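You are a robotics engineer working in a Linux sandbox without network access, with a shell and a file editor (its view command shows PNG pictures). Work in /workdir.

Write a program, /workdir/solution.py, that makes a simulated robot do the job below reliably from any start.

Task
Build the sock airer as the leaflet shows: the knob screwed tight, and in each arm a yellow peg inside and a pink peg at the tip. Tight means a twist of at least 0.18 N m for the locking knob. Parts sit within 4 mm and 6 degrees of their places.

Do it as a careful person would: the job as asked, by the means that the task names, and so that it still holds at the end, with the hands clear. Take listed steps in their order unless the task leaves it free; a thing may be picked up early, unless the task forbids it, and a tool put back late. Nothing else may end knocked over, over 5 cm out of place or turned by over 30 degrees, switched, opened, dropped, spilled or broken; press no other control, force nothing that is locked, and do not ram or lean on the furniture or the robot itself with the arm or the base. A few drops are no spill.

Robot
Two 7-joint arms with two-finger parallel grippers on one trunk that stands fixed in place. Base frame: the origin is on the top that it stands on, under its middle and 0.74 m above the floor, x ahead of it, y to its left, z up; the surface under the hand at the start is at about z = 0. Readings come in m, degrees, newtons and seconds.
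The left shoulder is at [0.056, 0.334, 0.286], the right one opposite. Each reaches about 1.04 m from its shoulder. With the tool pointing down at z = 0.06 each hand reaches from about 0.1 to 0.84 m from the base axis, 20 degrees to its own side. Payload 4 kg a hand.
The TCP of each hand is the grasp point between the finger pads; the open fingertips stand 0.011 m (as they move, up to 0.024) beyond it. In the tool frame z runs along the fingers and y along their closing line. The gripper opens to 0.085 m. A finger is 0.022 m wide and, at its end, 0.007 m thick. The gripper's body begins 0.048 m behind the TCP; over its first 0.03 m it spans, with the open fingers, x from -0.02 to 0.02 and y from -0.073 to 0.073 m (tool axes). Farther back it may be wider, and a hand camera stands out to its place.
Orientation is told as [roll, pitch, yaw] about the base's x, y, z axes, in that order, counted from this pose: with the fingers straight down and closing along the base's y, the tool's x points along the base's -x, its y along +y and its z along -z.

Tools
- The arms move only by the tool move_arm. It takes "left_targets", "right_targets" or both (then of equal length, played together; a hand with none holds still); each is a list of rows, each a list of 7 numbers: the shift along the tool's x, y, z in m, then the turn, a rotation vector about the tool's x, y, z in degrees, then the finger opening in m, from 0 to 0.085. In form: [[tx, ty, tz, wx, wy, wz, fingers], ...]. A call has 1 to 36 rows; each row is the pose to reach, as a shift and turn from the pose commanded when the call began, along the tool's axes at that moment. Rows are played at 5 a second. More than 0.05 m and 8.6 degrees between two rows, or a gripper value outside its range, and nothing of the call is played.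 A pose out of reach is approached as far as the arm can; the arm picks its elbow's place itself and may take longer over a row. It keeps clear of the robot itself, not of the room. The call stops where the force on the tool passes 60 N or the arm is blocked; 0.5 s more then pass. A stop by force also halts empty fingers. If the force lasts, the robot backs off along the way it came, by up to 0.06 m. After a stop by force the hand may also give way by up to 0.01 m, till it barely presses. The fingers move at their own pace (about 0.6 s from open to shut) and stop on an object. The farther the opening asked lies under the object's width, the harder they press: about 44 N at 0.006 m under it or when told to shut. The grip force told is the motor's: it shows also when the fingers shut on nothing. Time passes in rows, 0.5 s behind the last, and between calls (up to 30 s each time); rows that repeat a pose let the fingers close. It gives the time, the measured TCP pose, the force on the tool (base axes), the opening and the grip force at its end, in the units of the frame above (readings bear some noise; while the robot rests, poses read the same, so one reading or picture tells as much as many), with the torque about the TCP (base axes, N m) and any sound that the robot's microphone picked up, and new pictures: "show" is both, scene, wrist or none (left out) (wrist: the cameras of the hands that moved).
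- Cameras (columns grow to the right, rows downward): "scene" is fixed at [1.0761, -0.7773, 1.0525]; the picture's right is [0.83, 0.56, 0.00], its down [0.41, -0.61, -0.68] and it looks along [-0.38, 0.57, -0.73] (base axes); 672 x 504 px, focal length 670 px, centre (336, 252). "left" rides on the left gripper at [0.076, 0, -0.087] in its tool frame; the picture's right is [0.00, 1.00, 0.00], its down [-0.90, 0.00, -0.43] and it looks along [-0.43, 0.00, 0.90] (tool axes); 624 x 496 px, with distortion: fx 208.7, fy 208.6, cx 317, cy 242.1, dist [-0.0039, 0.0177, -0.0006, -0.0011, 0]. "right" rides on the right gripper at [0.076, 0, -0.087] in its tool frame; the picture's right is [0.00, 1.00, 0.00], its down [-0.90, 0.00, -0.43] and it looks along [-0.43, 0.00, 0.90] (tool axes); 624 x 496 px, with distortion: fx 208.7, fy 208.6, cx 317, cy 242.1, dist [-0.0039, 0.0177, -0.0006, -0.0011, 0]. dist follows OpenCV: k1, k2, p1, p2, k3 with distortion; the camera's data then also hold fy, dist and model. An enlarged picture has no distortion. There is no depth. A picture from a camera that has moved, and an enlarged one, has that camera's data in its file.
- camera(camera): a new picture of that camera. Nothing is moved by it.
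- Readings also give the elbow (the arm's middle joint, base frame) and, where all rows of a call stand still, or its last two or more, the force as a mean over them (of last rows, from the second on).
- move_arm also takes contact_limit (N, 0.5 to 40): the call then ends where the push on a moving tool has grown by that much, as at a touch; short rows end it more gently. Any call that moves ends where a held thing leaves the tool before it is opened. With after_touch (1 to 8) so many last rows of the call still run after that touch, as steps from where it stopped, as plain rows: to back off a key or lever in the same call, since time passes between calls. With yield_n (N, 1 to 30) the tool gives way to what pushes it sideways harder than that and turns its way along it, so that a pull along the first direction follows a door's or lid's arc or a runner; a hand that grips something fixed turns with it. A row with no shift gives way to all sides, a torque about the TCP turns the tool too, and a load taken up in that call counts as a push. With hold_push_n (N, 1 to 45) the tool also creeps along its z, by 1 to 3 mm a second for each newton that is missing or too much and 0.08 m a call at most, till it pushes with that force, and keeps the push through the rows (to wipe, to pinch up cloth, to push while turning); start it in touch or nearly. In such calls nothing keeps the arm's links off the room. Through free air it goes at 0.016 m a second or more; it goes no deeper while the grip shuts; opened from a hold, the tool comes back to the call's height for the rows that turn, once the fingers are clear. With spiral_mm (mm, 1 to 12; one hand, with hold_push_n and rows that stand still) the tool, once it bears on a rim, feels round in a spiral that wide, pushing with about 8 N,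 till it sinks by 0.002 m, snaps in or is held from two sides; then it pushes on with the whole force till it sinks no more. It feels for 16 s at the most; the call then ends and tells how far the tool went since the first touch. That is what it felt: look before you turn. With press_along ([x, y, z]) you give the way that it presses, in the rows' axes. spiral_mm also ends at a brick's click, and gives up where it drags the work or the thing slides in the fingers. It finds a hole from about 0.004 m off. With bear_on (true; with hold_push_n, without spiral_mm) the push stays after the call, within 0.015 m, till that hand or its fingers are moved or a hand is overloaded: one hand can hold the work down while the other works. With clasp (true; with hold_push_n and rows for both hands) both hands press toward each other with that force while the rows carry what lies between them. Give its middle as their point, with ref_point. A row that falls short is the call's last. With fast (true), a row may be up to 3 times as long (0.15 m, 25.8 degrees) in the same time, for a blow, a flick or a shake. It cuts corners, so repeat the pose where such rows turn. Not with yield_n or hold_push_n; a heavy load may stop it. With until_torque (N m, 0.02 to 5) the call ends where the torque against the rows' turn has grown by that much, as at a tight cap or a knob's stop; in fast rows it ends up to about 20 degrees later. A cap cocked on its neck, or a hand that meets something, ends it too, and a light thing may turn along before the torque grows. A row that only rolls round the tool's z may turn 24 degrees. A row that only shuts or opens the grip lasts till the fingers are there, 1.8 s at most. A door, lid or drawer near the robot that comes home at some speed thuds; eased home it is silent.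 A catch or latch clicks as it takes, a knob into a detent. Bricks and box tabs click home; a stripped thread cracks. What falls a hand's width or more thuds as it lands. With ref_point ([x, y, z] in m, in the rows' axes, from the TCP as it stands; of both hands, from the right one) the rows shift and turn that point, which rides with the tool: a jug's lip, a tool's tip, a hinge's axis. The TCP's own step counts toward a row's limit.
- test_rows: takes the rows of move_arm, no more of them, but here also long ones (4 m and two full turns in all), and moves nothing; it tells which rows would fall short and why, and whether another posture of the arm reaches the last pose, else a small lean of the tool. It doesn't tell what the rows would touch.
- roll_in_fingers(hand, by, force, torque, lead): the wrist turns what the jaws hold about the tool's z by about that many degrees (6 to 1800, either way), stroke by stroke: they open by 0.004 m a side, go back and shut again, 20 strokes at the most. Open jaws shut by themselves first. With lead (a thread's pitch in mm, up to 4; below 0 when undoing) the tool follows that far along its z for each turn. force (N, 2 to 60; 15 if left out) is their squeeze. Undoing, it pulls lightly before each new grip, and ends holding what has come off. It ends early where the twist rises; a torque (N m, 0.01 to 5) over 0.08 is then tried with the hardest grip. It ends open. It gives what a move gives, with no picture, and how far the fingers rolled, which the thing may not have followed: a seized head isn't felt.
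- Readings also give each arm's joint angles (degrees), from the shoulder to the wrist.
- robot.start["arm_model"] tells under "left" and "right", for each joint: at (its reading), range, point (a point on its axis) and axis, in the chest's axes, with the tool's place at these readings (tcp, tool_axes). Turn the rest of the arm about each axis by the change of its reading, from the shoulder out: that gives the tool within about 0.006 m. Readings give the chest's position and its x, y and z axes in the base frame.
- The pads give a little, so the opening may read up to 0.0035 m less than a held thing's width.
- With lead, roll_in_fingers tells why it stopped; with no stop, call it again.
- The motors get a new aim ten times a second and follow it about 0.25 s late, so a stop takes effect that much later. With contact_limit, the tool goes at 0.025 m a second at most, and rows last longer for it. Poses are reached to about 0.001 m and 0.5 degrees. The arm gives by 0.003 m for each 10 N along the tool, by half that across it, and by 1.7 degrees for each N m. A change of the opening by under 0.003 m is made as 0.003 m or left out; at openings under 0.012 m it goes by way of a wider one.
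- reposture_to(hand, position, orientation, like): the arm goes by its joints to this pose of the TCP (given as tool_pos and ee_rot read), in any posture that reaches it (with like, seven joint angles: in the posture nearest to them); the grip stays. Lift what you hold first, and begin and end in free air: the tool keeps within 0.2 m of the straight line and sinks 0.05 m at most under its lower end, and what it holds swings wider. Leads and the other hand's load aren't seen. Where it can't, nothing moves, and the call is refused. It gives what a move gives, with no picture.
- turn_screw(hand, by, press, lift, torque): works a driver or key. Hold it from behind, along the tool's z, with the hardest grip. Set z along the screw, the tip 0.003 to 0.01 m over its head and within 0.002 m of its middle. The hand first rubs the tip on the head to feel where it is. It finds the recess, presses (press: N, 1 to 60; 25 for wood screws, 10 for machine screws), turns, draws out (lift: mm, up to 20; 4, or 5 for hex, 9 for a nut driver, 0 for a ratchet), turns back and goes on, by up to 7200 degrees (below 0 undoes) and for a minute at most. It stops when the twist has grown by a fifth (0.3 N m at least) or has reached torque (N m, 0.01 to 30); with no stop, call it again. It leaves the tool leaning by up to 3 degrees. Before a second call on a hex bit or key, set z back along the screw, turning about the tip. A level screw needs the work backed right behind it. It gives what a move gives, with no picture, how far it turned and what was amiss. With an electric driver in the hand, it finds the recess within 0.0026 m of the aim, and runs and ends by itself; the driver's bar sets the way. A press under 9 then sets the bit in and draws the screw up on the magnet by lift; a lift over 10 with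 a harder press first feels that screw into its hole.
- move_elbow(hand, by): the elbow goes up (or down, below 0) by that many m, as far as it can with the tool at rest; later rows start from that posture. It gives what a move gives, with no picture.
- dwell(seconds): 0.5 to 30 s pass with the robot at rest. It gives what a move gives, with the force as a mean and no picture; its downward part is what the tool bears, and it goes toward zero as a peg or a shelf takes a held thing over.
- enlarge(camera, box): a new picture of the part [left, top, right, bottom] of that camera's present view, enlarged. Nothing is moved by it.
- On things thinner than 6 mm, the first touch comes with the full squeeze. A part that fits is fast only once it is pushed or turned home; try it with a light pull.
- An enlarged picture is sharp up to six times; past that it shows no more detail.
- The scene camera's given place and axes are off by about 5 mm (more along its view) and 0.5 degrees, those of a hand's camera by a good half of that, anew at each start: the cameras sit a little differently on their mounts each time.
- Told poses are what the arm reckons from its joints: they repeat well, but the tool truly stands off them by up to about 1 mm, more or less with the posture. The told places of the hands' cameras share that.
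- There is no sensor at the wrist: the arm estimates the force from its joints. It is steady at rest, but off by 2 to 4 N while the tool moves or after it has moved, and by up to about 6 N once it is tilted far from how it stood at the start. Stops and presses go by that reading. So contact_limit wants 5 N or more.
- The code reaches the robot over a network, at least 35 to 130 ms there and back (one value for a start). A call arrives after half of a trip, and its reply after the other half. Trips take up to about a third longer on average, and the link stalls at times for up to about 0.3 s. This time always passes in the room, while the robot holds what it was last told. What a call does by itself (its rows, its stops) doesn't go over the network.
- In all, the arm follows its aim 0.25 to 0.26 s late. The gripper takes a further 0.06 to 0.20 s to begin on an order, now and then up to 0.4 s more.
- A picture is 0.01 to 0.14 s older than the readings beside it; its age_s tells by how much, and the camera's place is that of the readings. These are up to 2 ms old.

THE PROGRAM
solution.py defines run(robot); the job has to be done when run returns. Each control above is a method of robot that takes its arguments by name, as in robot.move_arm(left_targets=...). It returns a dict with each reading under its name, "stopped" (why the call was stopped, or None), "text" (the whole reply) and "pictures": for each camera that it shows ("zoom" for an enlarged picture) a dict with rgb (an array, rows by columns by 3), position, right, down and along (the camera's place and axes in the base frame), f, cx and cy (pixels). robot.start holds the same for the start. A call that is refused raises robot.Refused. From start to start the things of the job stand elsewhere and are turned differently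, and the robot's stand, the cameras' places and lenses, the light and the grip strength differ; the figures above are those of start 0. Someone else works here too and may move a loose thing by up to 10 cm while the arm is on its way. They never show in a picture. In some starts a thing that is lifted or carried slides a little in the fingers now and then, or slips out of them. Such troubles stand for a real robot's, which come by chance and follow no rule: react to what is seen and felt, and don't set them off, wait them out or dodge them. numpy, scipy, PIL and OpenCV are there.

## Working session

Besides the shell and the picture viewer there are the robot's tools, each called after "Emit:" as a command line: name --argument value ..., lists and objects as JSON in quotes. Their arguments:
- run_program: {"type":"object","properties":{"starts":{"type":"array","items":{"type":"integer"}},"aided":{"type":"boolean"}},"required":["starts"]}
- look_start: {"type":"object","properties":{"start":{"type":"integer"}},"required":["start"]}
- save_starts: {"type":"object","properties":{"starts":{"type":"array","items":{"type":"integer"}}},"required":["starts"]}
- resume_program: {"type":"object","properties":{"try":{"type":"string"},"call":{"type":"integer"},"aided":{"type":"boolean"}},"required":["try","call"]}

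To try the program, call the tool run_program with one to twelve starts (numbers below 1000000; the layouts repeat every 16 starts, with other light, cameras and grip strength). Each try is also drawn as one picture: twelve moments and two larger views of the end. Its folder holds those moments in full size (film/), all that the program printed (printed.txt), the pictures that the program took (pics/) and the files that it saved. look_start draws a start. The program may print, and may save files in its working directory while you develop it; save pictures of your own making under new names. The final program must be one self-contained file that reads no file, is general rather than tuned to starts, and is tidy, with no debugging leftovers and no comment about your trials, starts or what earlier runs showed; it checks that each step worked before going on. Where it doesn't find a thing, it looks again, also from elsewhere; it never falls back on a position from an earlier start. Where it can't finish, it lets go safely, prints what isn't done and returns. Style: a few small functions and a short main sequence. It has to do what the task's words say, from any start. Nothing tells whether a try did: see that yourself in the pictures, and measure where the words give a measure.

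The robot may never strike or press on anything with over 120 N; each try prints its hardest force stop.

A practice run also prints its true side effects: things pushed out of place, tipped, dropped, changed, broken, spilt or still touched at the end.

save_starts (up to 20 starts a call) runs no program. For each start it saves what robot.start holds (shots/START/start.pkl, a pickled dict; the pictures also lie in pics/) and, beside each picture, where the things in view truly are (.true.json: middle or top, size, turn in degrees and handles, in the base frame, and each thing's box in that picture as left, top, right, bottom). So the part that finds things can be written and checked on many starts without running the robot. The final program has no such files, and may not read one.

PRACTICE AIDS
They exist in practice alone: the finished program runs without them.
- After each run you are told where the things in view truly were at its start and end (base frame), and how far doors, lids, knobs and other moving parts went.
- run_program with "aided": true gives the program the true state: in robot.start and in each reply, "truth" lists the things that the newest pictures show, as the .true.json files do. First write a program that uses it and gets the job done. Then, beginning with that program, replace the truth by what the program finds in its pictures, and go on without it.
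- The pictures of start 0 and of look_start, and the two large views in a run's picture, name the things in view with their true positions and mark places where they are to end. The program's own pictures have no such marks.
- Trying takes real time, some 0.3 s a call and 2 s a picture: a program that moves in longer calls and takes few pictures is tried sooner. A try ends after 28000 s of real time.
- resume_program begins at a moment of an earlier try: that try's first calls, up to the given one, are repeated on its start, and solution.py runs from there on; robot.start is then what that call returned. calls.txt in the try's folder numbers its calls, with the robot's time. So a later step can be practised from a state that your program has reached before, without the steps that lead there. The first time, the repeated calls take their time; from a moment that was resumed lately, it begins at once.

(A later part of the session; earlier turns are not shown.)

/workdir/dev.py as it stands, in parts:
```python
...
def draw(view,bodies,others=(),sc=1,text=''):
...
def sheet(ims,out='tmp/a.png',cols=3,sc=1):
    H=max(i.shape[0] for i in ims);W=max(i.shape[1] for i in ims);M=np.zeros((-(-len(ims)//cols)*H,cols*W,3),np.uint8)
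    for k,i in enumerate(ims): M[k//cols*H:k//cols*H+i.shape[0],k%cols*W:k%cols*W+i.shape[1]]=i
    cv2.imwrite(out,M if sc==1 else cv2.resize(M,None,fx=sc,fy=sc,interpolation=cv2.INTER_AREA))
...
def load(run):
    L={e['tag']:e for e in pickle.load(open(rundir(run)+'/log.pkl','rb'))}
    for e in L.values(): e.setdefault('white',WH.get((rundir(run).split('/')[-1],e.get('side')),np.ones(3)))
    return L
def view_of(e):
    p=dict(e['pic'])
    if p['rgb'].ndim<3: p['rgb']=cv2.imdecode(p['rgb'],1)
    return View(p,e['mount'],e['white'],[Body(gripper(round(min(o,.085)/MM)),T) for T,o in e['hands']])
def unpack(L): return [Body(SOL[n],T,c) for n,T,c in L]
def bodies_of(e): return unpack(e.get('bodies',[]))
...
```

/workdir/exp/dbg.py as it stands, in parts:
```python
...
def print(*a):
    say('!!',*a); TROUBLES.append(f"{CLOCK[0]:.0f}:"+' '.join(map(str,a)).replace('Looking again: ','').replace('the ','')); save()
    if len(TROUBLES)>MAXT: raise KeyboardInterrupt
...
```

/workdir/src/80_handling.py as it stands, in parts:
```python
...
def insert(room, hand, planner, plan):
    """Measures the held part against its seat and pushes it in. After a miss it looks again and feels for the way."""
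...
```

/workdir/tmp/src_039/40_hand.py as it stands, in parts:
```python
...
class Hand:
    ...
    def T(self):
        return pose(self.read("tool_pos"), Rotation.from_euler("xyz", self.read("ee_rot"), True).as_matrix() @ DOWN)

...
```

```bash
cd /workdir && cat src/20_vision.py; cat showlog.py; cat dev.py | head -60
```

```text
# ---------------------------------------------------------------- pictures and model fitting

def ramp(value, low, high):
    return np.clip((value - low) / (high - low), 0, 1)


class View:
    """A picture without distortion or colour cast, its camera's pose, and the hands that stood in the way."""

    def __init__(self, picture, mount, white, hands):
        axes = Rotation.from_matrix(np.c_[picture["right"], picture["down"], picture["along"]]).as_matrix()
        self.told = pose(picture["position"], axes)
        self.T, self.hands = self.told @ mount, list(hands)
        self.f, self.centre = picture["f"], np.array([picture["cx"], picture["cy"]]) - 0.5
        self.image = cv2.GaussianBlur(np.minimum(picture["rgb"] / white, 255 / white.max()).astype(np.float32), (0, 0), 0.8)
        self.glare = (picture["rgb"].min(axis=2) > 222).astype(np.float32)
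        self.size = np.array(self.image.shape[1::-1])
        self.tints, self.patch_lists, self.ridge_maps = {}, {}, {}

    @property
    def eye(self):
        return self.T[:3, 3]

    def project(self, points):
        p = apply(inverse(self.T), points)
        return self.f * p[..., :2] / np.maximum(p[..., 2:], 1e-3) + self.centre

    def shows(self, uv, border=4):
        return np.all((uv > border) & (uv < self.size - 1 - border), axis=-1)

    def pixels_per_mm(self, point):
        return self.f * MM / np.linalg.norm(point - self.eye)

    def rays(self, uv):
        uv = np.asarray(uv, float)
        return unit(np.concatenate([(uv - self.centre) / self.f, np.ones_like(uv[..., :1])], axis=-1) @ self.T[:3, :3].T)

    def ground(self, uv, z):
        """Where the pixels' rays come down to a height."""
        rays = self.rays(uv)
        return self.eye + rays * (z - self.eye[2]) / np.minimum(rays[..., 2:], -0.05)

    def cover(self, bodies, margin):
        """A coarse mask of the pixels whose view of the table the bodies block."""
        uv = np.stack(np.meshgrid(*(np.arange(0, length, 4) + 1.5 for length in self.size)), axis=2)
        mask = hidden(self.ground(uv, 0.0).reshape(-1, 3), self.eye, bodies, margin).reshape(uv.shape[:2])
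        return np.kron(mask, np.ones((4, 4), bool))[:self.size[1], :self.size[0]]

    @cached_property
    def tone(self):
        """A picture in which the green table is dark, grey things lighter and white ones lightest."""
        r, g = np.log(self.image[..., 0] + 12), np.log(self.image[..., 1] + 12)
        return r + 1.5 * np.minimum(r - g, 0.1)

    def ridges(self, slack):
        """At half size and for twelve directions: how surely an edge runs that way within slack pixels."""
        if slack not in self.ridge_maps:
            small = cv2.pyrDown(self.image)
            gx, gy = (cv2.Sobel(small, -1, *order) / (8 * (small.mean(axis=2, keepdims=True) + 40)) for order in ((1, 0), (0, 1)))
            whole = np.sum(gx ** 2 + gy ** 2, axis=2) + 1e-9
            across = [np.sum((gx * np.cos(a) - gy * np.sin(a)) ** 2, axis=2) for a in np.radians(np.arange(0, 180, 15))]
            sure = [ramp(part / whole, 0.8, 0.93) * whole / (whole + 0.05 ** 2) for part in across]
            self.ridge_maps[slack] = np.array([cv2.GaussianBlur(cv2.dilate(layer, np.ones((3, 3)), iterations=slack // 2),
                                                                (0, 0), 0.5 + slack / 3) for layer in sure])
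        return self.ridge_maps[slack]

    def tint(self, colour):
        """For each pixel, from 0 to 1, how surely it has that colour."""
        if colour not in self.tints:
            light = self.image.max(axis=2)
            r, g, b = np.moveaxis(self.image, 2, 0) / (light + 12)
            tint = {"yellow": lambda: ramp(np.minimum(g, 2 * r - g) - b + 0.08 * ramp(light, 140, 210), 0.24, 0.31),
                    "pink": lambda: ramp(np.minimum(2 * (r - g), r + b - 2 * g), 0.11, 0.17),
                    "blue": lambda: ramp(b - np.maximum(r, g), 0.1, 0.22)}[colour]().astype(np.float32)
            glare = self.image.min(axis=2) > 205
            self.tints[colour] = np.where(glare, cv2.morphologyEx(tint, cv2.MORPH_CLOSE, np.ones((9, 9))), tint)
        return self.tints[colour]

    def mask(self, colour):
        """The pixels that surely have a colour, with thin lines across it closed."""
        sure = cv2.blur(self.tint(colour), (2, 2))
        return cv2.morphologyEx(sure, cv2.MORPH_CLOSE, np.ones((1 + 2 * round(0.002 * self.f),) * 2)) > 0.75

    def patches(self, colour):
        """Far points along the rays of some pixels of a colour, and for each the number of its patch."""
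        if colour not in self.patch_lists:
            labels = ndimage.label(self.mask(colour))[0][::5, ::5]
            self.patch_lists[colour] = self.eye + self.rays(5 * np.argwhere(labels)[:, ::-1]), labels[labels > 0]
        return self.patch_lists[colour]


def sample(image, uv):
    uv = uv.astype(np.float32)
    return cv2.remap(image, uv[..., 0], uv[..., 1], cv2.INTER_LINEAR, borderMode=cv2.BORDER_REPLICATE)


def hidden(points, eye, bodies, margin=0.5 * MM):
    """Whether any of the bodies lies between each point and the eye."""
    result = np.zeros(len(points), bool)
    rays = points - eye
    for body in bodies:
        along = np.clip((rays @ (body.middle - eye)) / np.sum(rays * rays, axis=1), 0, 1)
        near = np.linalg.norm(eye + along[:, None] * rays - body.middle, axis=1) < body.solid.radius + margin
        near &= ~result
        if near.any():
            local = inverse(body.T)
            result[near] = body.solid.hides(apply(local, points[near]), apply(local, eye), margin)
    return result


def coverage(body, view, others):
    """The share that a body explains of the patches of its colour that it touches, apart from its like and the hands."""
    if not body.colour:
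        return 1.0
    points, numbers = view.patches(body.colour)
    inside = hidden(points, view.eye, [body], 0.8 * MM)
    rest = points[np.isin(numbers, numbers[inside]) & ~inside]
    stray = ~hidden(rest, view.eye, [*view.hands, *(other for other in others if other.colour == body.colour)], 2 * MM)
    return inside.sum() / max(inside.sum() + stray.sum(), 1)


def visible_edges(body, view, others):
    """The body's edge points that the view should show, and which of them are on an outline."""
    edges, eye = body.solid.edges, apply(inverse(body.T), view.eye)
    sight = unit(eye - edges.points)
    face1, face2 = np.sum(sight * edges.n1, axis=1), np.sum(sight * edges.n2, axis=1)
    outline = face1 * face2 < 0
    i = np.flatnonzero(outline | (edges.sharp & (np.minimum(face1, face2) > 0.08)))
    i = i[view.shows(view.project(apply(body.T, edges.points[i])))]
    i = i[~body.solid.hides(edges.points[i], eye, -0.03 * MM)]
    i = i[~hidden(apply(body.T, edges.points[i]), view.eye, [*others, *view.hands])]
    return i, outline[i]


Match = namedtuple("Match", "slope offset weight found length normal")


def match_edges(body, view, visible, sigma):
    """Looks across each visible edge point for the picture's edge, some sigma pixels to either side.

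    Gives the pixels that the point moves for a nudge of the body, the pixels that it should move,
    a weight, how well an edge was found there (0 to 1), the pixels of edge that it stands for and its normal.
    """
    (i, outline), edges, R = visible, body.solid.edges, body.T[:3, :3]
    points = apply(body.T, edges.points[i])
    uv = view.project(points)
    tangent = view.project(points + edges.along[i] @ R.T) - uv
    length, tangent = np.linalg.norm(tangent, axis=1), unit(tangent)
    normal = tangent[:, ::-1] * [-1, 1]
    local = apply(inverse(view.T), points)
    slope = np.c_[normal, -np.sum(normal * local[:, :2], axis=1) / local[:, 2]] @ view.T[:3, :3].T
    slope *= view.f / local[:, 2:]
    outward = np.where(np.sum(slope * ((edges.n1 + edges.n2)[i] @ R.T), axis=1) < 0, -1, 1)[:, None]
    normal, slope = normal * outward, slope * outward

    steps = np.arange(-int(2.5 * sigma + 4), int(2.5 * sigma + 4) + 1)
    line = uv[:, None] + steps[:, None] * normal[:, None]
    profile = sum(sample(view.image, line + k * tangent[:, None]) for k in (-1.5, 0, 1.5)) / 3
    gradient = np.linalg.norm(profile[:, 2:] - profile[:, :-2], axis=2) / 2
    before, here, after = gradient[:, :-2], gradient[:, 1:-1], gradient[:, 2:]
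    peak = (here >= before) & (here > after)
    offset = steps[2:-2] + peak * 0.5 * (before - after) / np.minimum(before - 2 * here + after, -1e-6)
    contrast = (here / (profile[:, 2:-2].mean(axis=2) + 40)) ** 2
    found = contrast / (contrast + 0.025 ** 2)
    if body.colour:
        tint, glare = sample(view.tint(body.colour), line), sample(view.glare, line)
        inner, outer, maybe = tint[:, :-4], tint[:, 4:], np.maximum(0.1 + 0.9 * tint, 0.6 * glare)
        found = np.where(outline[:, None], np.maximum(found * maybe[:, :-4] * (1 - 0.4 * outer), inner - outer),
                         found * np.maximum(maybe[:, :-4], maybe[:, 4:]))
        length *= 1 - 0.8 * glare[:, np.abs(steps) <= 4].min(axis=1)
    found = found * peak * np.exp(-0.5 * (offset / sigma) ** 2)
    best = np.arange(len(i)), found.argmax(axis=1)
    length = np.minimum(length, 20) * np.where(outline, 1.0, 0.6)
    return Match(np.c_[slope, np.cross(points - body.T[:3, 3], slope)], offset[best],
                 found[best] * length / (8 * sigma ** 2), found[best], length, normal)


def robust_step(slope, offset, weight, sigma, stiffness, pull):
    """The nudge that best explains the edge offsets, against a spring that pulls to the prior pose."""
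    x = np.zeros(slope.shape[1])
    for k in range(3):
        w = weight / (1 + ((offset - slope @ x) / (sigma * (1.5, 0.8, 0.5)[k])) ** 2)
        x = np.linalg.solve(slope.T @ (slope * w[:, None]) + stiffness, slope.T @ (w * offset) + stiffness @ pull)
    return x


def spring(mm, degrees, axes=np.eye(3)):
    """Stiffness of a prior on a pose, from its spread along and about the given axes."""
    spread = np.r_[np.broadcast_to(mm, 3) * MM, np.radians(np.broadcast_to(degrees, 3))]
    both = np.kron(np.eye(2), axes)
    return both @ np.diag(spread ** -2.0) @ both.T


def search_widths(first, last):
    count = int(np.ceil(np.log(first / last) / np.log(1.6)))
    return [first, *np.geomspace(first, last, count + 1), last]


class Fit(namedtuple("Fit", "T score seen weakest covered", defaults=(0, 0, 0, 1))):
    """A pose and what speaks for it.

    Score is the share of the visible edges found there, and weakest that share in the worst direction.
    Seen is the length of edge in view, in mm. Covered is the share of the colour there that is explained.
    """

    @property
    def evidence(self):
        return (self.score * self.covered ** 2 - 0.35) * self.seen


def slide(body, view, others, reach, count=1):
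    """Slides the body across the view, by up to reach (mm), to places where its edges roughly meet the picture's."""
    (i, outline), edges, scale = visible_edges(body, view, others), body.solid.edges, view.pixels_per_mm(body.middle)
    if not len(i):
        return []
    uv, ahead = (view.project(apply(body.T, edges.points[i] + k * edges.along[i])) for k in (0, 1))
    way = np.rint(np.arctan2(*(ahead - uv).T) / np.pi * 12).astype(int) % 12
    length = np.linalg.norm(ahead - uv, axis=1) / scale * np.where(outline, 1.0, 0.6)
    shifts = np.array(list(itertools.product(np.arange(-reach, reach + 0.1, 1.25), repeat=2)))
    x, y = np.clip(np.rint((uv + scale * shifts[:, None]) / 2).astype(int), 0, view.size // 2 - 1).T
    score = length @ view.ridges(round(0.45 * scale))[way[:, None], y, x] / length.sum()
    places = []
    for _ in range(count):
        best = score.argmax()
        places.append(Fit(shifted(body.T, view.T[:3, :2] @ shifts[best] * MM), score[best], length.sum()))
        score[np.linalg.norm(shifts - shifts[best], axis=1) < 2] = 0
    return places


def fit(body, views, others=(), stiffness=spring(5, 10), search=2.0):
    """Fits the body's pose to the edges in the views, looking up to about twice search (mm) away."""
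    moved, finest = body.at(body.T), 0.15 if len(views) == 1 else 0.3
    for k, width in enumerate(search_widths(search, finest)):
        if k % 2 == 0:
            shown = [(view, visible_edges(moved, view, others)) for view in views]
            shown = [(view, visible) for view, visible in shown if len(visible[0])]
        if not shown:
            return Fit(body.T)
        scales = [view.pixels_per_mm(moved.middle) for view, _ in shown]
        sigmas = [max(width * scale, 1.2) for scale in scales]
        matches = [match_edges(moved, view, visible, sigma) for (view, visible), sigma in zip(shown, sigmas)]
        slope, offset, weight, found, length, normal = (np.concatenate(column) for column in zip(*matches))
        counts = [len(m.offset) for m in matches]
        moved.T = nudged(moved.T, robust_step(slope, offset, weight, np.repeat(sigmas, counts), stiffness,
                                              difference(body.T, moved.T)))
    shares = np.linalg.solve((normal.T * length) @ normal + 0.01 * np.eye(2), (normal.T * length * found) @ normal)
    return Fit(moved.T, found @ length / length.sum(), np.sum(length / np.repeat(scales, counts)),
               np.linalg.eigvals(shares).real.min(), coverage(moved, views[0], others))


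def best_fit(body, starts, views, others, stiffness, search, enough=1.0):
    """The best of the fits from several starting poses; it stops at one that is good enough."""
    fits = []
    for T in starts:
        fits.append(fit(body.at(T), views, others, stiffness, search))
        if min(fits[-1].score, fits[-1].covered) >= enough:
            break
    return max(fits, key=lambda found: found.evidence, default=Fit(body.T))


def refit(body, view, others, stiffness, reach, besides=()):
    """Fits a body that should be within reach (mm) of its pose, or of one of some other poses besides."""
    ray, slid = unit(body.middle - view.eye), []
    give = stiffness[:3, :3] @ ray / (ray @ stiffness[:3, :3] @ ray)
    for T in (body.T, *besides):
        for found in slide(body.at(T), view, others, reach, 3):
            start = shifted(found.T, -ray * (give @ (found.T[:3, 3] - T[:3, 3])))
            slid.append(found._replace(T=start, covered=coverage(body.at(start), view, others) ** 0.5))
    starts = [found.T for found in sorted(slid, key=lambda found: -found.evidence)[:5 + len(besides) // 8]]
    return best_fit(body, [body.T, *starts], [view], others, stiffness, 1.5, 0.93)


def calibrate(body, views, stiffness):
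    """How a hand camera truly sits against its told place, from its views of one body at rest."""
    mount, moved = np.eye(4), body.at(body.T)
    both = np.block([[stiffness, np.zeros((6, 6))], [np.zeros((6, 6)), spring(4, 0.3)]])
    for width in search_widths(8.0, 0.25):
        columns = []
        for view in views:
            view.T = view.told @ mount
            sigma = max(width * view.pixels_per_mm(moved.middle), 1.2)
            m = match_edges(moved, view, visible_edges(moved, view, ()), sigma)
            R, lever = view.told[:3, :3], np.cross(np.eye(3), view.eye - moved.T[:3, 3])
            carried = np.block([[R, lever @ R], [np.zeros((3, 3)), R]])
            columns.append((np.c_[m.slope, -m.slope @ carried], m.offset, m.weight, np.full(len(m.offset), sigma)))
        x = robust_step(*map(np.concatenate, zip(*columns)), both,
                        np.r_[difference(body.T, moved.T), difference(np.eye(4), mount)])
        moved.T, mount = nudged(moved.T, x[:6]), nudged(mount, x[6:])
    for view in views:
        view.T = view.told @ mount
    return mount, moved.T


import sys,pickle,cv2,numpy as np
# showlog.py log.pkl out cols scale tags...
L={e['tag']:e for e in pickle.load(open(sys.argv[1],'rb'))}
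out,cols,sc=sys.argv[2],int(sys.argv[3]),float(sys.argv[4])
ims=[]
for t in sys.argv[5:]:
    im=L[t]['pic']['rgb'][:,:,::-1].copy(); im=cv2.resize(im,None,fx=sc,fy=sc,interpolation=cv2.INTER_AREA if sc<1 else cv2.INTER_CUBIC)
    cv2.putText(im,t,(4,14),0,0.5,(0,0,255),1); ims.append(im)
H=max(i.shape[0] for i in ims);W=max(i.shape[1] for i in ims)
rows=(len(ims)+cols-1)//cols
M=np.zeros((rows*H,cols*W,3),np.uint8)
for k,i in enumerate(ims): M[k//cols*H:k//cols*H+i.shape[0],k%cols*W:k%cols*W+i.shape[1]]=i
cv2.imwrite(out,M)
# development helpers: load the sources, draw overlays
import glob,pickle,json,time,sys
for f in sorted(glob.glob('/workdir/src/*.py')): exec(compile(open(f).read(),f,'exec'))
np.set_printoptions(precision=2,suppress=True,linewidth=170)
def draw(view,bodies,others=(),sc=1,text=''):
    im=cv2.resize(view.image[:,:,::-1].clip(0,255).astype(np.uint8),None,fx=sc,fy=sc,interpolation=cv2.INTER_CUBIC)
    for b in bodies:
        i,o=visible_edges(b,view,[x for x in others if x is not b]);e=b.solid.edges
        p=view.project(apply(b.T,e.points[i]-e.along[i]*.3));q=view.project(apply(b.T,e.points[i]+e.along[i]*.3))
        col={'pink':(255,0,0),'yellow':(0,0,0),'blue':(0,255,255)}.get(b.colour,(0,0,255))
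        for a,c in zip(p,q): cv2.line(im,tuple(((a+.5)*sc*16-8).astype(int)),tuple(((c+.5)*sc*16-8).astype(int)),col,1,cv2.LINE_AA,4)
    cv2.putText(im,text,(4,14),0,0.5,(0,0,255),1)
    return im
def sheet(ims,out='tmp/a.png',cols=3,sc=1):
    H=max(i.shape[0] for i in ims);W=max(i.shape[1] for i in ims);M=np.zeros((-(-len(ims)//cols)*H,cols*W,3),np.uint8)
    for k,i in enumerate(ims): M[k//cols*H:k//cols*H+i.shape[0],k%cols*W:k%cols*W+i.shape[1]]=i
    cv2.imwrite(out,M if sc==1 else cv2.resize(M,None,fx=sc,fy=sc,interpolation=cv2.INTER_AREA))
def show6(x): return np.round(x*[1e3,1e3,1e3,57.3,57.3,57.3],2)
SOL=dict(STAND=STAND,HEXAGON=HEXAGON,STUD=STUD,HUB=HUB,ARM=ARM,KNOB=KNOB,PEG=PEG,PEG_TRAY=PEG_TRAY,ARM_TRAY=ARM_TRAY,LEAFLET=LEAFLET,COLUMN=COLUMN,UPPER_ARM=UPPER_ARM,FOREARM=FOREARM)
def rundir(run): return glob.glob(f'/workdir/runs/{run}*')[0]
WH=pickle.load(open('/workdir/tmp/white.pkl','rb'))
def load(run):
    L={e['tag']:e for e in pickle.load(open(rundir(run)+'/log.pkl','rb'))}
    for e in L.values(): e.setdefault('white',WH.get((rundir(run).split('/')[-1],e.get('side')),np.ones(3)))
    return L
def view_of(e):
    p=dict(e['pic'])
    if p['rgb'].ndim<3: p['rgb']=cv2.imdecode(p['rgb'],1)
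    return View(p,e['mount'],e['white'],[Body(gripper(round(min(o,.085)/MM)),T) for T,o in e['hands']])
def unpack(L): return [Body(SOL[n],T,c) for n,T,c in L]
def bodies_of(e): return unpack(e.get('bodies',[]))
class Rb: pass
def room_at(run,tag,ql=None,qr=None):
    """a Room as known at a logged view, with the arms in given postures (parked if None)"""
    d=pickle.load(open(rundir(run)+'/room.pkl','rb')); r=Rb(); r.start=d['start']; room=Room(r); e=load(run)[tag]
    for b in unpack(e['things']):
        name={id(LEAFLET):'leaflet',id(STAND):'stand',id(PEG_TRAY):'peg tray',id(ARM_TRAY):'arm tray'}.get(id(b.solid))
        if name: room.fixtures[name]=b
        else: room.loose.append(Part([k for k in KINDS if k.solid is b.solid and k.colour==b.colour][0],b.T))
    for kind in KINDS:
        if not all(s.part for s in room.seats): break
        room.add_seats(kind)
        for s in room.free_seats(kind):
            for p in room.lying(kind):
                o=s.offset(p.T)
                if o.aside<0.006 and abs(o.above)<0.01 and not s.part: s.part=p; s.home=True; room.loose.remove(p)
    for h,q,m in zip(room.hands,(ql,qr),d['mounts']): h.mount=m; set_q(h,h.parked_posture if q is None else q)
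    return room
def set_q(h,q):
    T=h.kinematics.forward(np.array([q],float))[0][0]
    h.readings.update({h.side+'_joint angles':list(q),h.side+'_tool_pos':T[:3,3],h.side+'_ee_rot':Rotation.from_matrix(T[:3,:3]@DOWN).as_euler('xyz',True)})
def nm(b): return next((k for k,v in SOL.items() if v is b.solid),'GRIP')
def why_route(h,goal,obstacles,onward,pr=print):
    begin=h.read('joint angles'); pr('q',begin.round(),'from',(h.T[:3,3]*1e3).round(),'to',(goal[:3,3]*1e3).round(),goal[:3,2].round(2),'tool room',[round(h.tool_room(T,obstacles,0.012)*1e3,1) for T in (h.T,goal)],'postures',[q.round() for q in h.postures([goal,*onward],obstacles)])
    for rows in list(h.routes(h.T,goal))[::2]:
        poses=rows+through([goal,*onward]); P=[begin]
        for T in poses: P.append(h.kinematics.settle(P[-1][None],T[None],2)[0])
        m=h.kinematics.margin(np.array(P),np.array([h.T,*poses])); i=m[1:].argmin()
        R=[min(h.tool_room(T,obstacles,0.012) if k<len(rows) else 1,h.limb_room(q,obstacles,0.012)) for k,(T,q) in enumerate(zip(poses,P[1:]))]; j=np.argmin(R)
        w=min(((separation(a,[b],0.02),nm(a),nm(b)) for a in [Body(gripper(h.opening),poses[j]),*h.limbs(P[j+1])] for b in obstacles))
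```

```bash
cd /workdir && cat > tmp/t46.py <<'E'
from dev import *
L=load(sys.argv[1]); ims=[]
for t in sys.argv[2:]:
    e=L[t]; v=view_of(e); print(t,e['why'],e['white'],[(round(s,2),round(n)) for _,s,n in e['fits']])
    raw=cv2.imdecode(e['pic']['rgb'],1)[:,:,::-1]
    tint=np.dstack([v.glare*0.5,v.tint('pink'),v.tint('pink')])*255
    ims+= [raw.copy(),draw(v,bodies_of(e)[:1],unpack(e['things'])[:0],text=t),tint.astype(np.uint8)]
sheet(ims,cols=6,sc=0.42)
E
PYTHONPATH=. python3 tmp/t46.py 040_start164 v141 v142 v143 v144 v145 v146 v148 v140; grep -n "held_fit" runs/040_start164/trace.txt | grep -v "tilt=[0-9]\.[0-9] " | grep PEG | cut -c1-170
```

```text
748: 921.1/1251  fit v131 held_fit<measure_held yellowPEG p=[406.6 264.8 110.9] yaw=-94.6 tilt=93.7 score=0.55 seen=78 cov=0.99 d=[-0.4 -1.5  0.2  1.   1.   0.4] 0.1s
749: 921.1/1252  fit v131 held_fit<measure_held yellowPEG p=[406.3 264.7 109.4] yaw=-93.4 tilt=85.8 score=0.60 seen=75 cov=1.00 d=[-0.7 -1.7 -1.3  0.5  8.9  1.6] 0.4s
753: 926.3/1259  fit v132 held_fit<measure_held yellowPEG p=[499.3  -5.1 254.9] yaw=-0.7 tilt=45.0 score=0.79 seen=68 cov=1.00 d=[-0.7 -0.5 -1.9  4.3 -0.2 -0.6] 0.1s
755: 932.3/1267  fit v133 held_fit<measure_held yellowPEG p=[498.8  -4.4 255.5] yaw=-0.7 tilt=44.6 score=0.89 seen=80 cov=1.00 d=[-0.5  0.7  0.6 -0.5  0.2 -0. ] 0.2s
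766: 942.7/1280  fit v134 held_fit<measure_held yellowPEG p=[498.5  -4.4 256.2] yaw=-1.6 tilt=44.8 score=0.83 seen=54 cov=1.00 d=[-0.3 -0.1  0.7  0.2 -0.9 -0.9] 0.1s
839:1019.5/1389  fit v142 held_fit<measure_held pinkPEG p=[502.1  16.  215. ] yaw=75.0 tilt=50.4 score=0.60 seen=57 cov=1.00 d=[ -2.   -6.5   4.  -48.2  14.7   0.2] 0.3s
842:1021.2/1392  fit v144 held_fit<measure_held pinkPEG p=[520.5   2.1 214.6] yaw=74.9 tilt=50.4 score=0.66 seen=32 cov=1.00 d=[-0.3  0.7 -0.3  0.  -0.1 -0.1] 0.1s
845:1022.9/1396  fit v146 held_fit<measure_held pinkPEG p=[498.2  40.7 214.7] yaw=74.2 tilt=50.4 score=0.62 seen=38 cov=1.00 d=[-0.  -0.3  0.4 -0.  -0.5 -0. ] 0.1s
848:1025.3/1400  fit v148 held_fit<measure_held pinkPEG p=[511.3 -34.2 216.3] yaw=74.4 tilt=50.4 score=0.85 seen=26 cov=1.00 d=[ 0.2  0.2  0.  -0.1  0.1  0.1] 0.1s
978:1158.1/1574  fit v186 held_fit<measure_held pinkPEG p=[500.7  16.2 215.9] yaw=74.3 tilt=51.0 score=0.61 seen=53 cov=1.00 d=[ -2.6  -7.2   3.8 -48.4  14.7  -0.5] 0.3s
981:1160.8/1578  fit v188 held_fit<measure_held pinkPEG p=[558.5  22.3 214.3] yaw=75.3 tilt=50.5 score=0.61 seen=55 cov=1.00 d=[-0.  -0.1 -0.1  0.   0.1 -0. ] 0.1s
1110:1292.4/1740  fit v226 held_fit<measure_held pinkPEG p=[503.2  17.8 214.9] yaw=71.6 tilt=50.5 score=0.54 seen=60 cov=1.00 d=[ -0.   -4.9   4.7 -49.3  12.2  -1.7] 0.3s
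1113:1294.5/1744  fit v228 held_fit<measure_held pinkPEG p=[547.1   6.2 216.5] yaw=72.8 tilt=50.8 score=0.54 seen=57 cov=1.00 d=[-0.1  0.5 -0.2  0.4  0.2  0.4] 0.1s
1114:1294.5/1744  fit v228 held_fit<measure_held pinkPEG p=[547.1   6.4 216.8] yaw=73.2 tilt=50.8 score=0.54 seen=57 cov=1.00 d=[-0.1  0.7  0.1  0.4  0.4  0.7] 0.3s
1116:1294.5/1747  fit v230 held_fit<measure_held pinkPEG p=[545.9   6.7 216.7] yaw=72.4 tilt=50.9 score=0.55 seen=48 cov=1.00 d=[-1.2  0.5  0.2 -0.1  0.  -0.3] 0.1s
1120:1301.1/1755  fit v231 held_fit<measure_held pinkPEG p=[585.4 -92.2 210.4] yaw=-46.3 tilt=50.4 score=0.75 seen=67 cov=1.00 d=[  4.6  -4.3  -0.2 -35.  -36.3   0.4] 0.4
1122:1301.1/1758  fit v233 held_fit<measure_held pinkPEG p=[585.6 -92.2 210.1] yaw=-46.2 tilt=50.6 score=0.70 seen=79 cov=1.00 d=[ 0.2  0.  -0.2 -0.2 -0.1  0.1] 0.1s
1126:1306.7/1764  fit v234 held_fit<measure_held pinkPEG p=[561.   25.3 215.5] yaw=72.5 tilt=50.3 score=0.55 seen=56 cov=1.00 d=[  0.2  -5.6   3.5 -49.2  11.3  -0.8] 0.3s
1164:1348.2/1822  fit v248 held_fit<measure_held pinkPEG p=[475.8 216.8 142. ] yaw=87.4 tilt=50.7 score=0.66 seen=47 cov=1.00 d=[  1.3  -6.4   2.8 -50.7  -0.4  -0.7] 0.3s
1168:1354.6/1830  fit v249 held_fit<measure_held pinkPEG p=[588.5 -90.1 212.7] yaw=-46.8 tilt=51.1 score=0.79 seen=59 cov=1.00 d=[  5.4  -3.6   2.  -34.6 -37.3  -0.5] 0.4
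1170:1354.6/1833  fit v251 held_fit<measure_held pinkPEG p=[588.5 -90.1 212.4] yaw=-46.7 tilt=51.1 score=0.81 seen=55 cov=1.00 d=[-0.   0.  -0.2  0.   0.1  0.1] 0.1s
1224:1396.5/1897  fit v257 held_fit<measure_held pinkPEG p=[520.1 260.4 140.1] yaw=89.8 tilt=50.2 score=0.59 seen=45 cov=1.00 d=[  1.3  -6.7   2.6 -50.3  -0.2   0.1] 0.4s
1305:1462.7/2002  fit v267 held_fit<measure_held pinkPEG p=[566.5 217.8 137.7] yaw=91.1 tilt=29.9 score=0.60 seen=38 cov=1.00 d=[  1.2  -4.5   0.7 -29.7  -0.2   1. ] 0.3s
1309:1469.4/2011  fit v268 held_fit<measure_held pinkPEG p=[ 514.8 -159.4  209. ] yaw=-45.8 tilt=28.4 score=0.70 seen=56 cov=1.00 d=[  5.1  -3.9  -2.  -20.1 -20.1  -0.4] 
1311:1469.4/2014  fit v270 held_fit<measure_held pinkPEG p=[ 514.8 -159.3  208.5] yaw=-46.1 tilt=28.4 score=0.75 seen=55 cov=1.00 d=[-0.   0.1 -0.5  0.1 -0.1 -0.2] 0.1s
1337:1489.0/2059  fit v273 held_fit<measure_held pinkPEG p=[422.7   4.6 139.6] yaw=-44.8 tilt=35.4 score=0.38 seen=29 cov=0.91 d=[  2.1  -2.6   7.5 -25.4 -24.5   0.5] 0.4
1431:1572.1/2160  fit v294 held_fit<measure_held pinkPEG p=[361.2  98.  115.6] yaw=90.5 tilt=179.1 score=0.76 seen=91 cov=1.00 d=[-0.3 -1.1 -0.7  0.1  0.2  0.2] 0.1s
1435:1578.2/2169  fit v295 held_fit<measure_held pinkPEG p=[500.6  -0.4 268.9] yaw=-179.9 tilt=90.3 score=0.78 seen=87 cov=1.00 d=[ 0.3  1.4 -0.8  0.4  0.1 -0.1] 0.1s
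1437:1581.6/2173  fit v296 held_fit<measure_held pinkPEG p=[499.4   1.2 270.1] yaw=179.7 tilt=90.2 score=0.78 seen=74 cov=1.00 d=[-1.2  1.6  1.2 -0.1 -0.  -0.3] 0.1s
1448:1592.7/2187  fit v297 held_fit<measure_held pinkPEG p=[498.8  -0.5 269.8] yaw=-177.5 tilt=92.1 score=0.70 seen=75 cov=1.00 d=[-0.4 -1.7 -0.1  2.   0.6  1.3] 0.1sTraceback (most recent call last):
  File "/workdir/tmp/t46.py", line 1, in <module>
    from dev import *
  File "/workdir/dev.py", line 3, in <module>
    for f in sorted(glob.glob('/workdir/src/*.py')): exec(compile(open(f).read(),f,'exec'))
                                                     ~~~~^^^^^^^^^^^^^^^^^^^^^^^^^^^^^^^^^^
  File "/workdir/src/00_head.py", line 13, in <module>
    import cv2
ModuleNotFoundError: No module named 'cv2'
```

View /workdir/tmp/a.png

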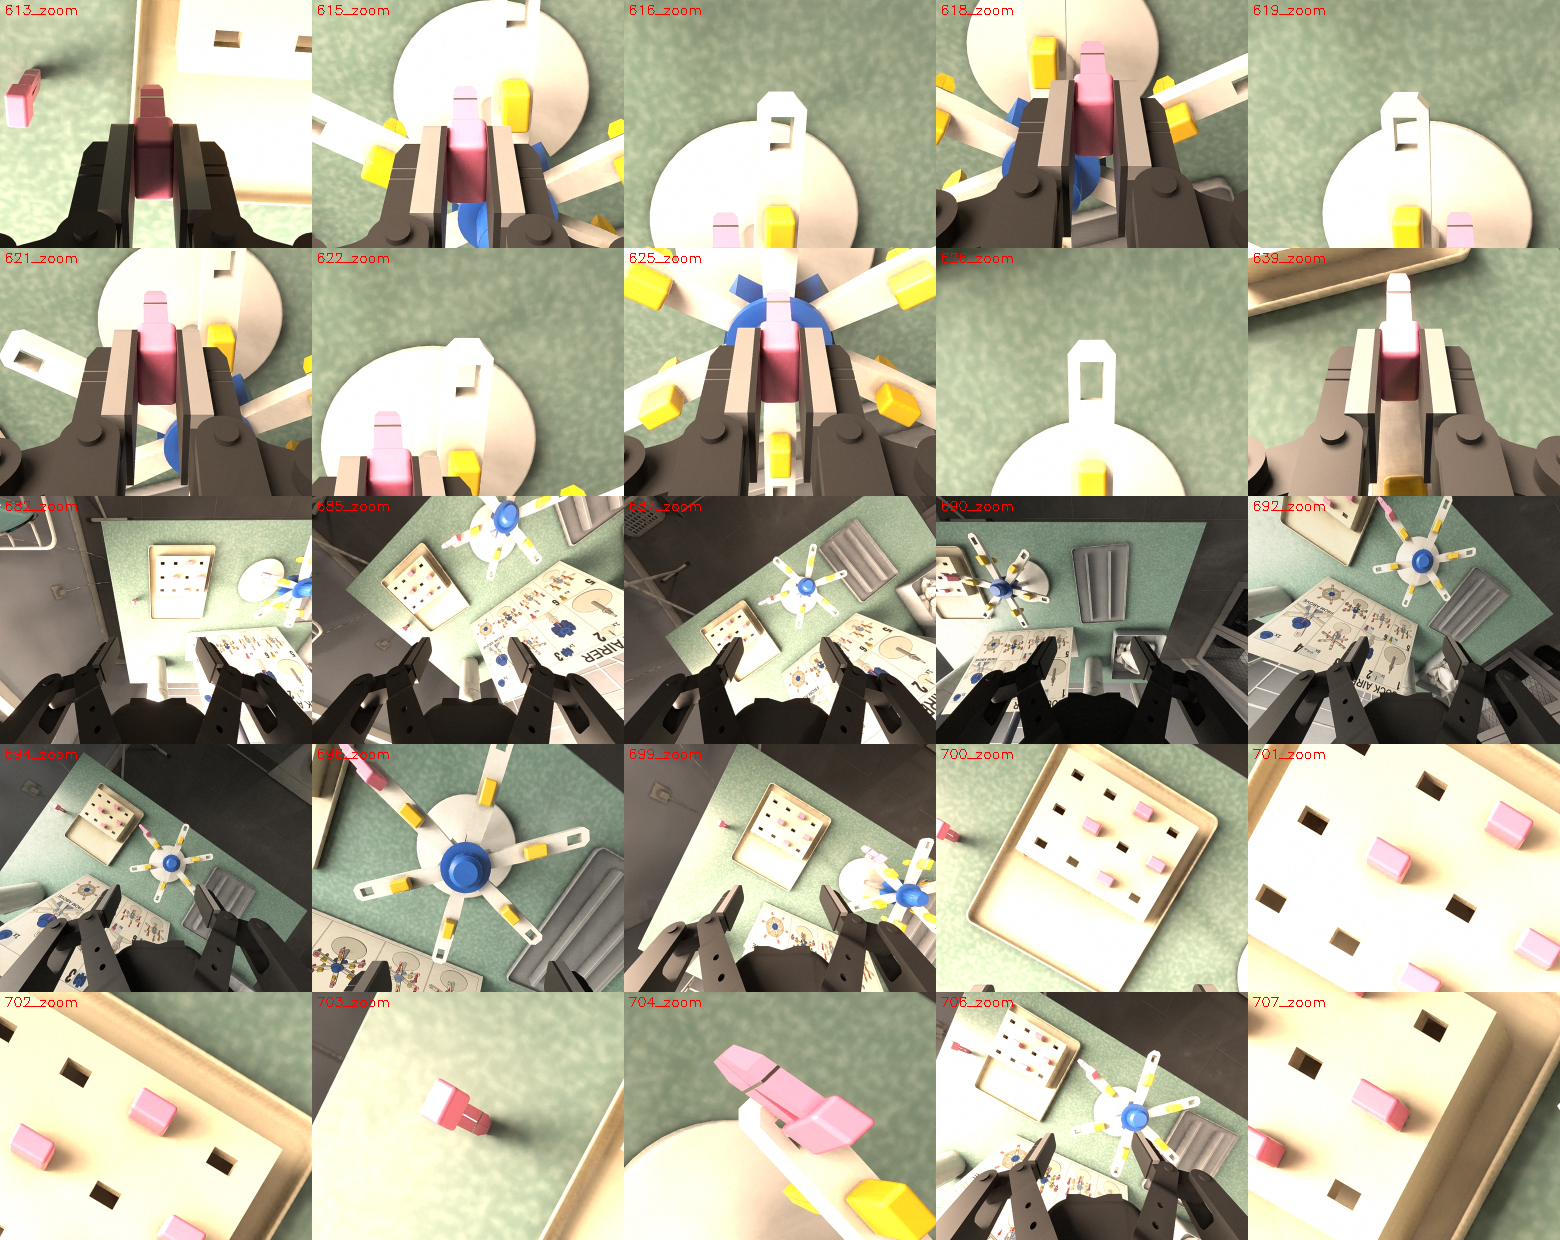

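```bash
cd /workdir && sed -i '1i import sys; sys.path.insert(0,"/workdir")' tmp/t46.py && python3 tmp/t46.py 040_start164 v141 v142 v143 v144 v231 v248 v267 v140
```

```text
v141 measure_held<deliver [1.14 1.   0.86] [(np.float64(0.68), 79)]
v142 measure_held<sight_seat [1.14 1.   0.86] [(np.float64(0.39), 75), (np.float64(0.6), 57)]
v143 measure_seat<sight_seat [1.14 1.   0.86] [(np.float64(0.33), 231)]
v144 measure_held<sight_seat [1.14 1.   0.86] [(np.float64(0.66), 32)]
v231 measure_held<sight_seat [1.14 1.   0.86] [(np.float64(0.61), 51), (np.float64(0.75), 67)]
v248 measure_held<deliver [1.14 1.   0.86] [(np.float64(0.49), 23), (np.float64(0.66), 47)]
v267 measure_held<deliver [1.14 1.   0.86] [(np.float64(0.5), 23), (np.float64(0.6), 38)]
v140 measure_loose<pick_up [1.14 1.   0.86] [(np.float64(0.08), 77), (np.float64(0.61), 76)]
```

View /workdir/tmp/a.png

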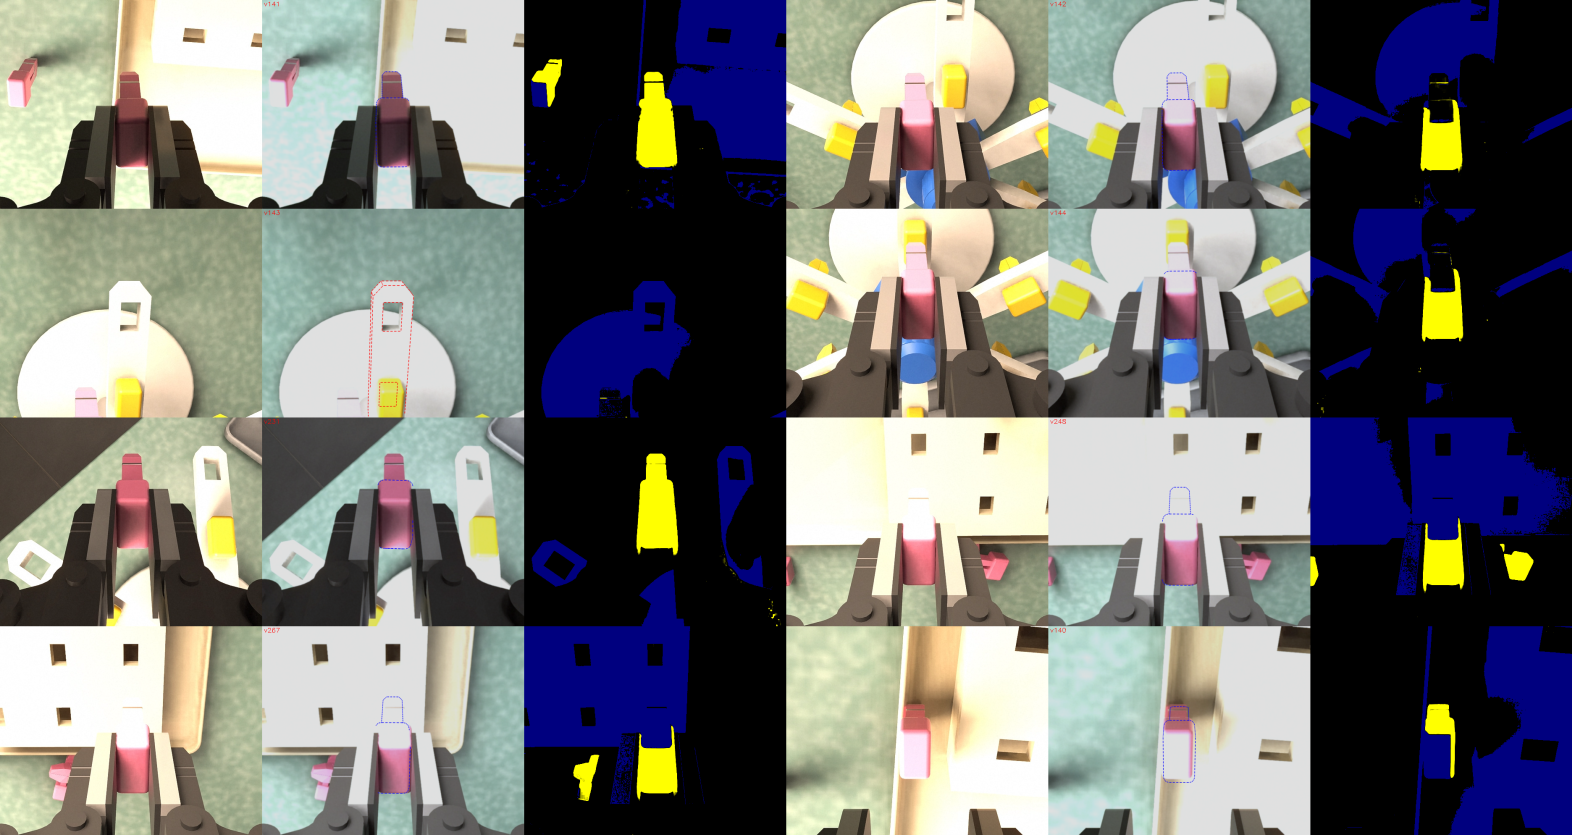

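```bash
cd /workdir && grep -n "\.image\|\.glare\|\.weakest\|credible(" src/*.py | grep -v "^src/20" | cut -c1-170; cat > tmp/t47.py <<'E'
import sys; sys.path.insert(0,"/workdir")
from dev import *
for d in sorted(glob.glob('runs/0[2-4]*/log.pkl')):
    run=d.split('/')[1]
    if int(run[:3]) not in (24,25,26,28,37,40): continue
    L=load(run); out={}
    for e in L.values():
        if e['why'].startswith(('measure_held','measure_seat','inspect','look_down')):
            B=bodies_of(e); pink=[b for b in B if b.colour=='pink']
            o=out.setdefault(e['side'],dict(w=e['white'],n=0,bad=[],pk=[]))
            anypink=pink or any(c=='pink' and T[2,3]>0.1 for n,T,c in e['things'])
            if (not anypink and o['n']>=14) or (anypink and not (pink and len(o['pk'])<10 and e['why'].startswith('measure_held<sight'))): continue
            raw=cv2.GaussianBlur(cv2.imdecode(e['pic']['rgb'],1).astype(np.float32),(0,0),0.8); r,g,b=np.moveaxis(raw,2,0); v=view_of(e); m=(np.minimum(r,b)-g)[r>245]
            if anypink:
                t=v.tint('pink')[r>245]; o['pk'].append(((m>10)&(t<0.5)).sum())
            elif int(e['tag'][1:])%6==0:
                near=cv2.dilate(v.tint('pink'),np.ones((25,25)))[r>245]>0.5
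                o['n']+=1; o['bad'].append(np.percentile(m[~near],99.5) if (~near).sum()>500 else -99)
    print(run,*[f"{s[0]} w={o['w']} white99={max(o['bad'],default=-99):.0f} lostpink={max(o['pk'],default=0)}" for s,o in out.items()])
E
python3 tmp/t47.py
```

```text
src/50_search.py:174:        return [found for found in fits if clearance(part.at(found.T), others, 0) > (-0.006 if found.weakest > 0.75 else -0.004)
src/50_search.py:175:                and (kind.colour or found.seen > 140 and found.weakest > 0.42)]
src/70_room.py:6:def credible(body, found):
src/70_room.py:153:    colours = np.vstack([sample(view.image, view.project(points)[None])[0][
src/70_room.py:192:                if credible(part, found) and (kind.colour or found.score > 0.62):
src/70_room.py:230:    if not credible(part, found):
src/70_room.py:274:        if credible(body, found):
src/70_room.py:309:        if credible(part, found) and found.covered > 0.85 and offset.aside < 0.01 and offset.above > -0.005:
src/70_room.py:326:            if not credible(seat.part, found):
024_start83 l w=[1.04 1.01 0.95] white99=-7 lostpink=0 r w=[1.04 1.01 0.95] white99=-99 lostpink=0
024_start88 r w=[1.01 1.01 0.98] white99=-2 lostpink=0 l w=[1.04 1.   0.96] white99=0 lostpink=0
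024_start91 l w=[1.03 1.01 0.96] white99=0 lostpink=0 r w=[1.03 1.02 0.96] white99=-99 lostpink=0
024_start93 l w=[1.05 1.01 0.94] white99=-99 lostpink=0 r w=[1.02 1.02 0.96] white99=0 lostpink=35
025_start101 l w=[1.01 1.02 0.96] white99=0 lostpink=10 r w=[0.99 1.01 1.  ] white99=0 lostpink=0
025_start102 l w=[0.98 1.01 1.01] white99=-99 lostpink=0 r w=[1.01 1.   0.99] white99=2 lostpink=0
025_start104 r w=[0.99 1.   1.01] white99=1 lostpink=27 l w=[1. 1. 1.] white99=2 lostpink=0
025_start105 r w=[1.03 1.   0.97] white99=-1 lostpink=0 l w=[1.02 1.   0.98] white99=-99 lostpink=0
025_start106 l w=[0.93 1.   1.06] white99=-99 lostpink=35 r w=[0.97 0.99 1.04] white99=0 lostpink=0
025_start108 l w=[1.1  1.   0.91] white99=-6 lostpink=732 r w=[1.06 1.   0.93] white99=0 lostpink=0
025_start96 l w=[0.98 1.01 1.01] white99=-99 lostpink=0 r w=[0.98 1.01 1.  ] white99=-4 lostpink=0
025_start98 l w=[0.99 1.01 1.  ] white99=-99 lostpink=0 r w=[1.01 1.01 0.98] white99=0 lostpink=0
026_start101 l w=[1.01 1.02 0.97] white99=1 lostpink=13 r w=[0.99 1.01 1.  ] white99=0 lostpink=0
026_start110 l w=[1.05 1.01 0.94] white99=-0 lostpink=0 r w=[1.04 1.02 0.94] white99=1 lostpink=0
026_start111 l w=[1.04 1.01 0.95] white99=-4 lostpink=38 r w=[1.   1.02 0.99] white99=-3 lostpink=0
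026_start117 l w=[0.99 1.   1.01] white99=0 lostpink=0 r w=[0.99 1.01 1.  ] white99=-99 lostpink=0
028_start134 l w=[1.03 1.   0.96] white99=1 lostpink=61 r w=[1.01 1.01 0.99] white99=1 lostpink=0
028_start136 r w=[1.06 1.01 0.93] white99=-6 lostpink=0 l w=[1.04 1.   0.96] white99=0 lostpink=0
028_start137 r w=[1.01 1.   0.98] white99=0 lostpink=7 l w=[0.98 1.01 1.01] white99=-8 lostpink=17
028_start138 l w=[0.99 1.   1.01] white99=1 lostpink=0 r w=[1.   0.99 1.01] white99=2 lostpink=0
037_start160 l w=[1.03 1.   0.97] white99=-1 lostpink=0 r w=[1.02 1.   0.98] white99=1 lostpink=0
037_start167 r w=[0.94 1.02 1.04] white99=0 lostpink=244 l w=[0.97 1.01 1.02] white99=-99 lostpink=0
037_start168 r w=[1.02 1.01 0.97] white99=0 lostpink=0
037_start175 l w=[1.06 1.01 0.93] white99=0 lostpink=0 r w=[1.04 1.01 0.95] white99=0 lostpink=0
040_start164 l w=[1.14 1.   0.86] white99=10 lostpink=6029 r w=[1.08 1.01 0.91] white99=-3 lostpink=0
040_start174 l w=[1.05 1.   0.95] white99=-4 lostpink=0 r w=[0.99 1.01 1.  ] white99=-1 lostpink=0
040_start177 l w=[1.01 1.   0.99] white99=0 lostpink=15 r w=[1.04 0.99 0.96] white99=-2 lostpink=0
040_start178 r w=[1.04 1.01 0.95] white99=0 lostpink=0 l w=[1.03 1.01 0.96] white99=-99 lostpink=0
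```

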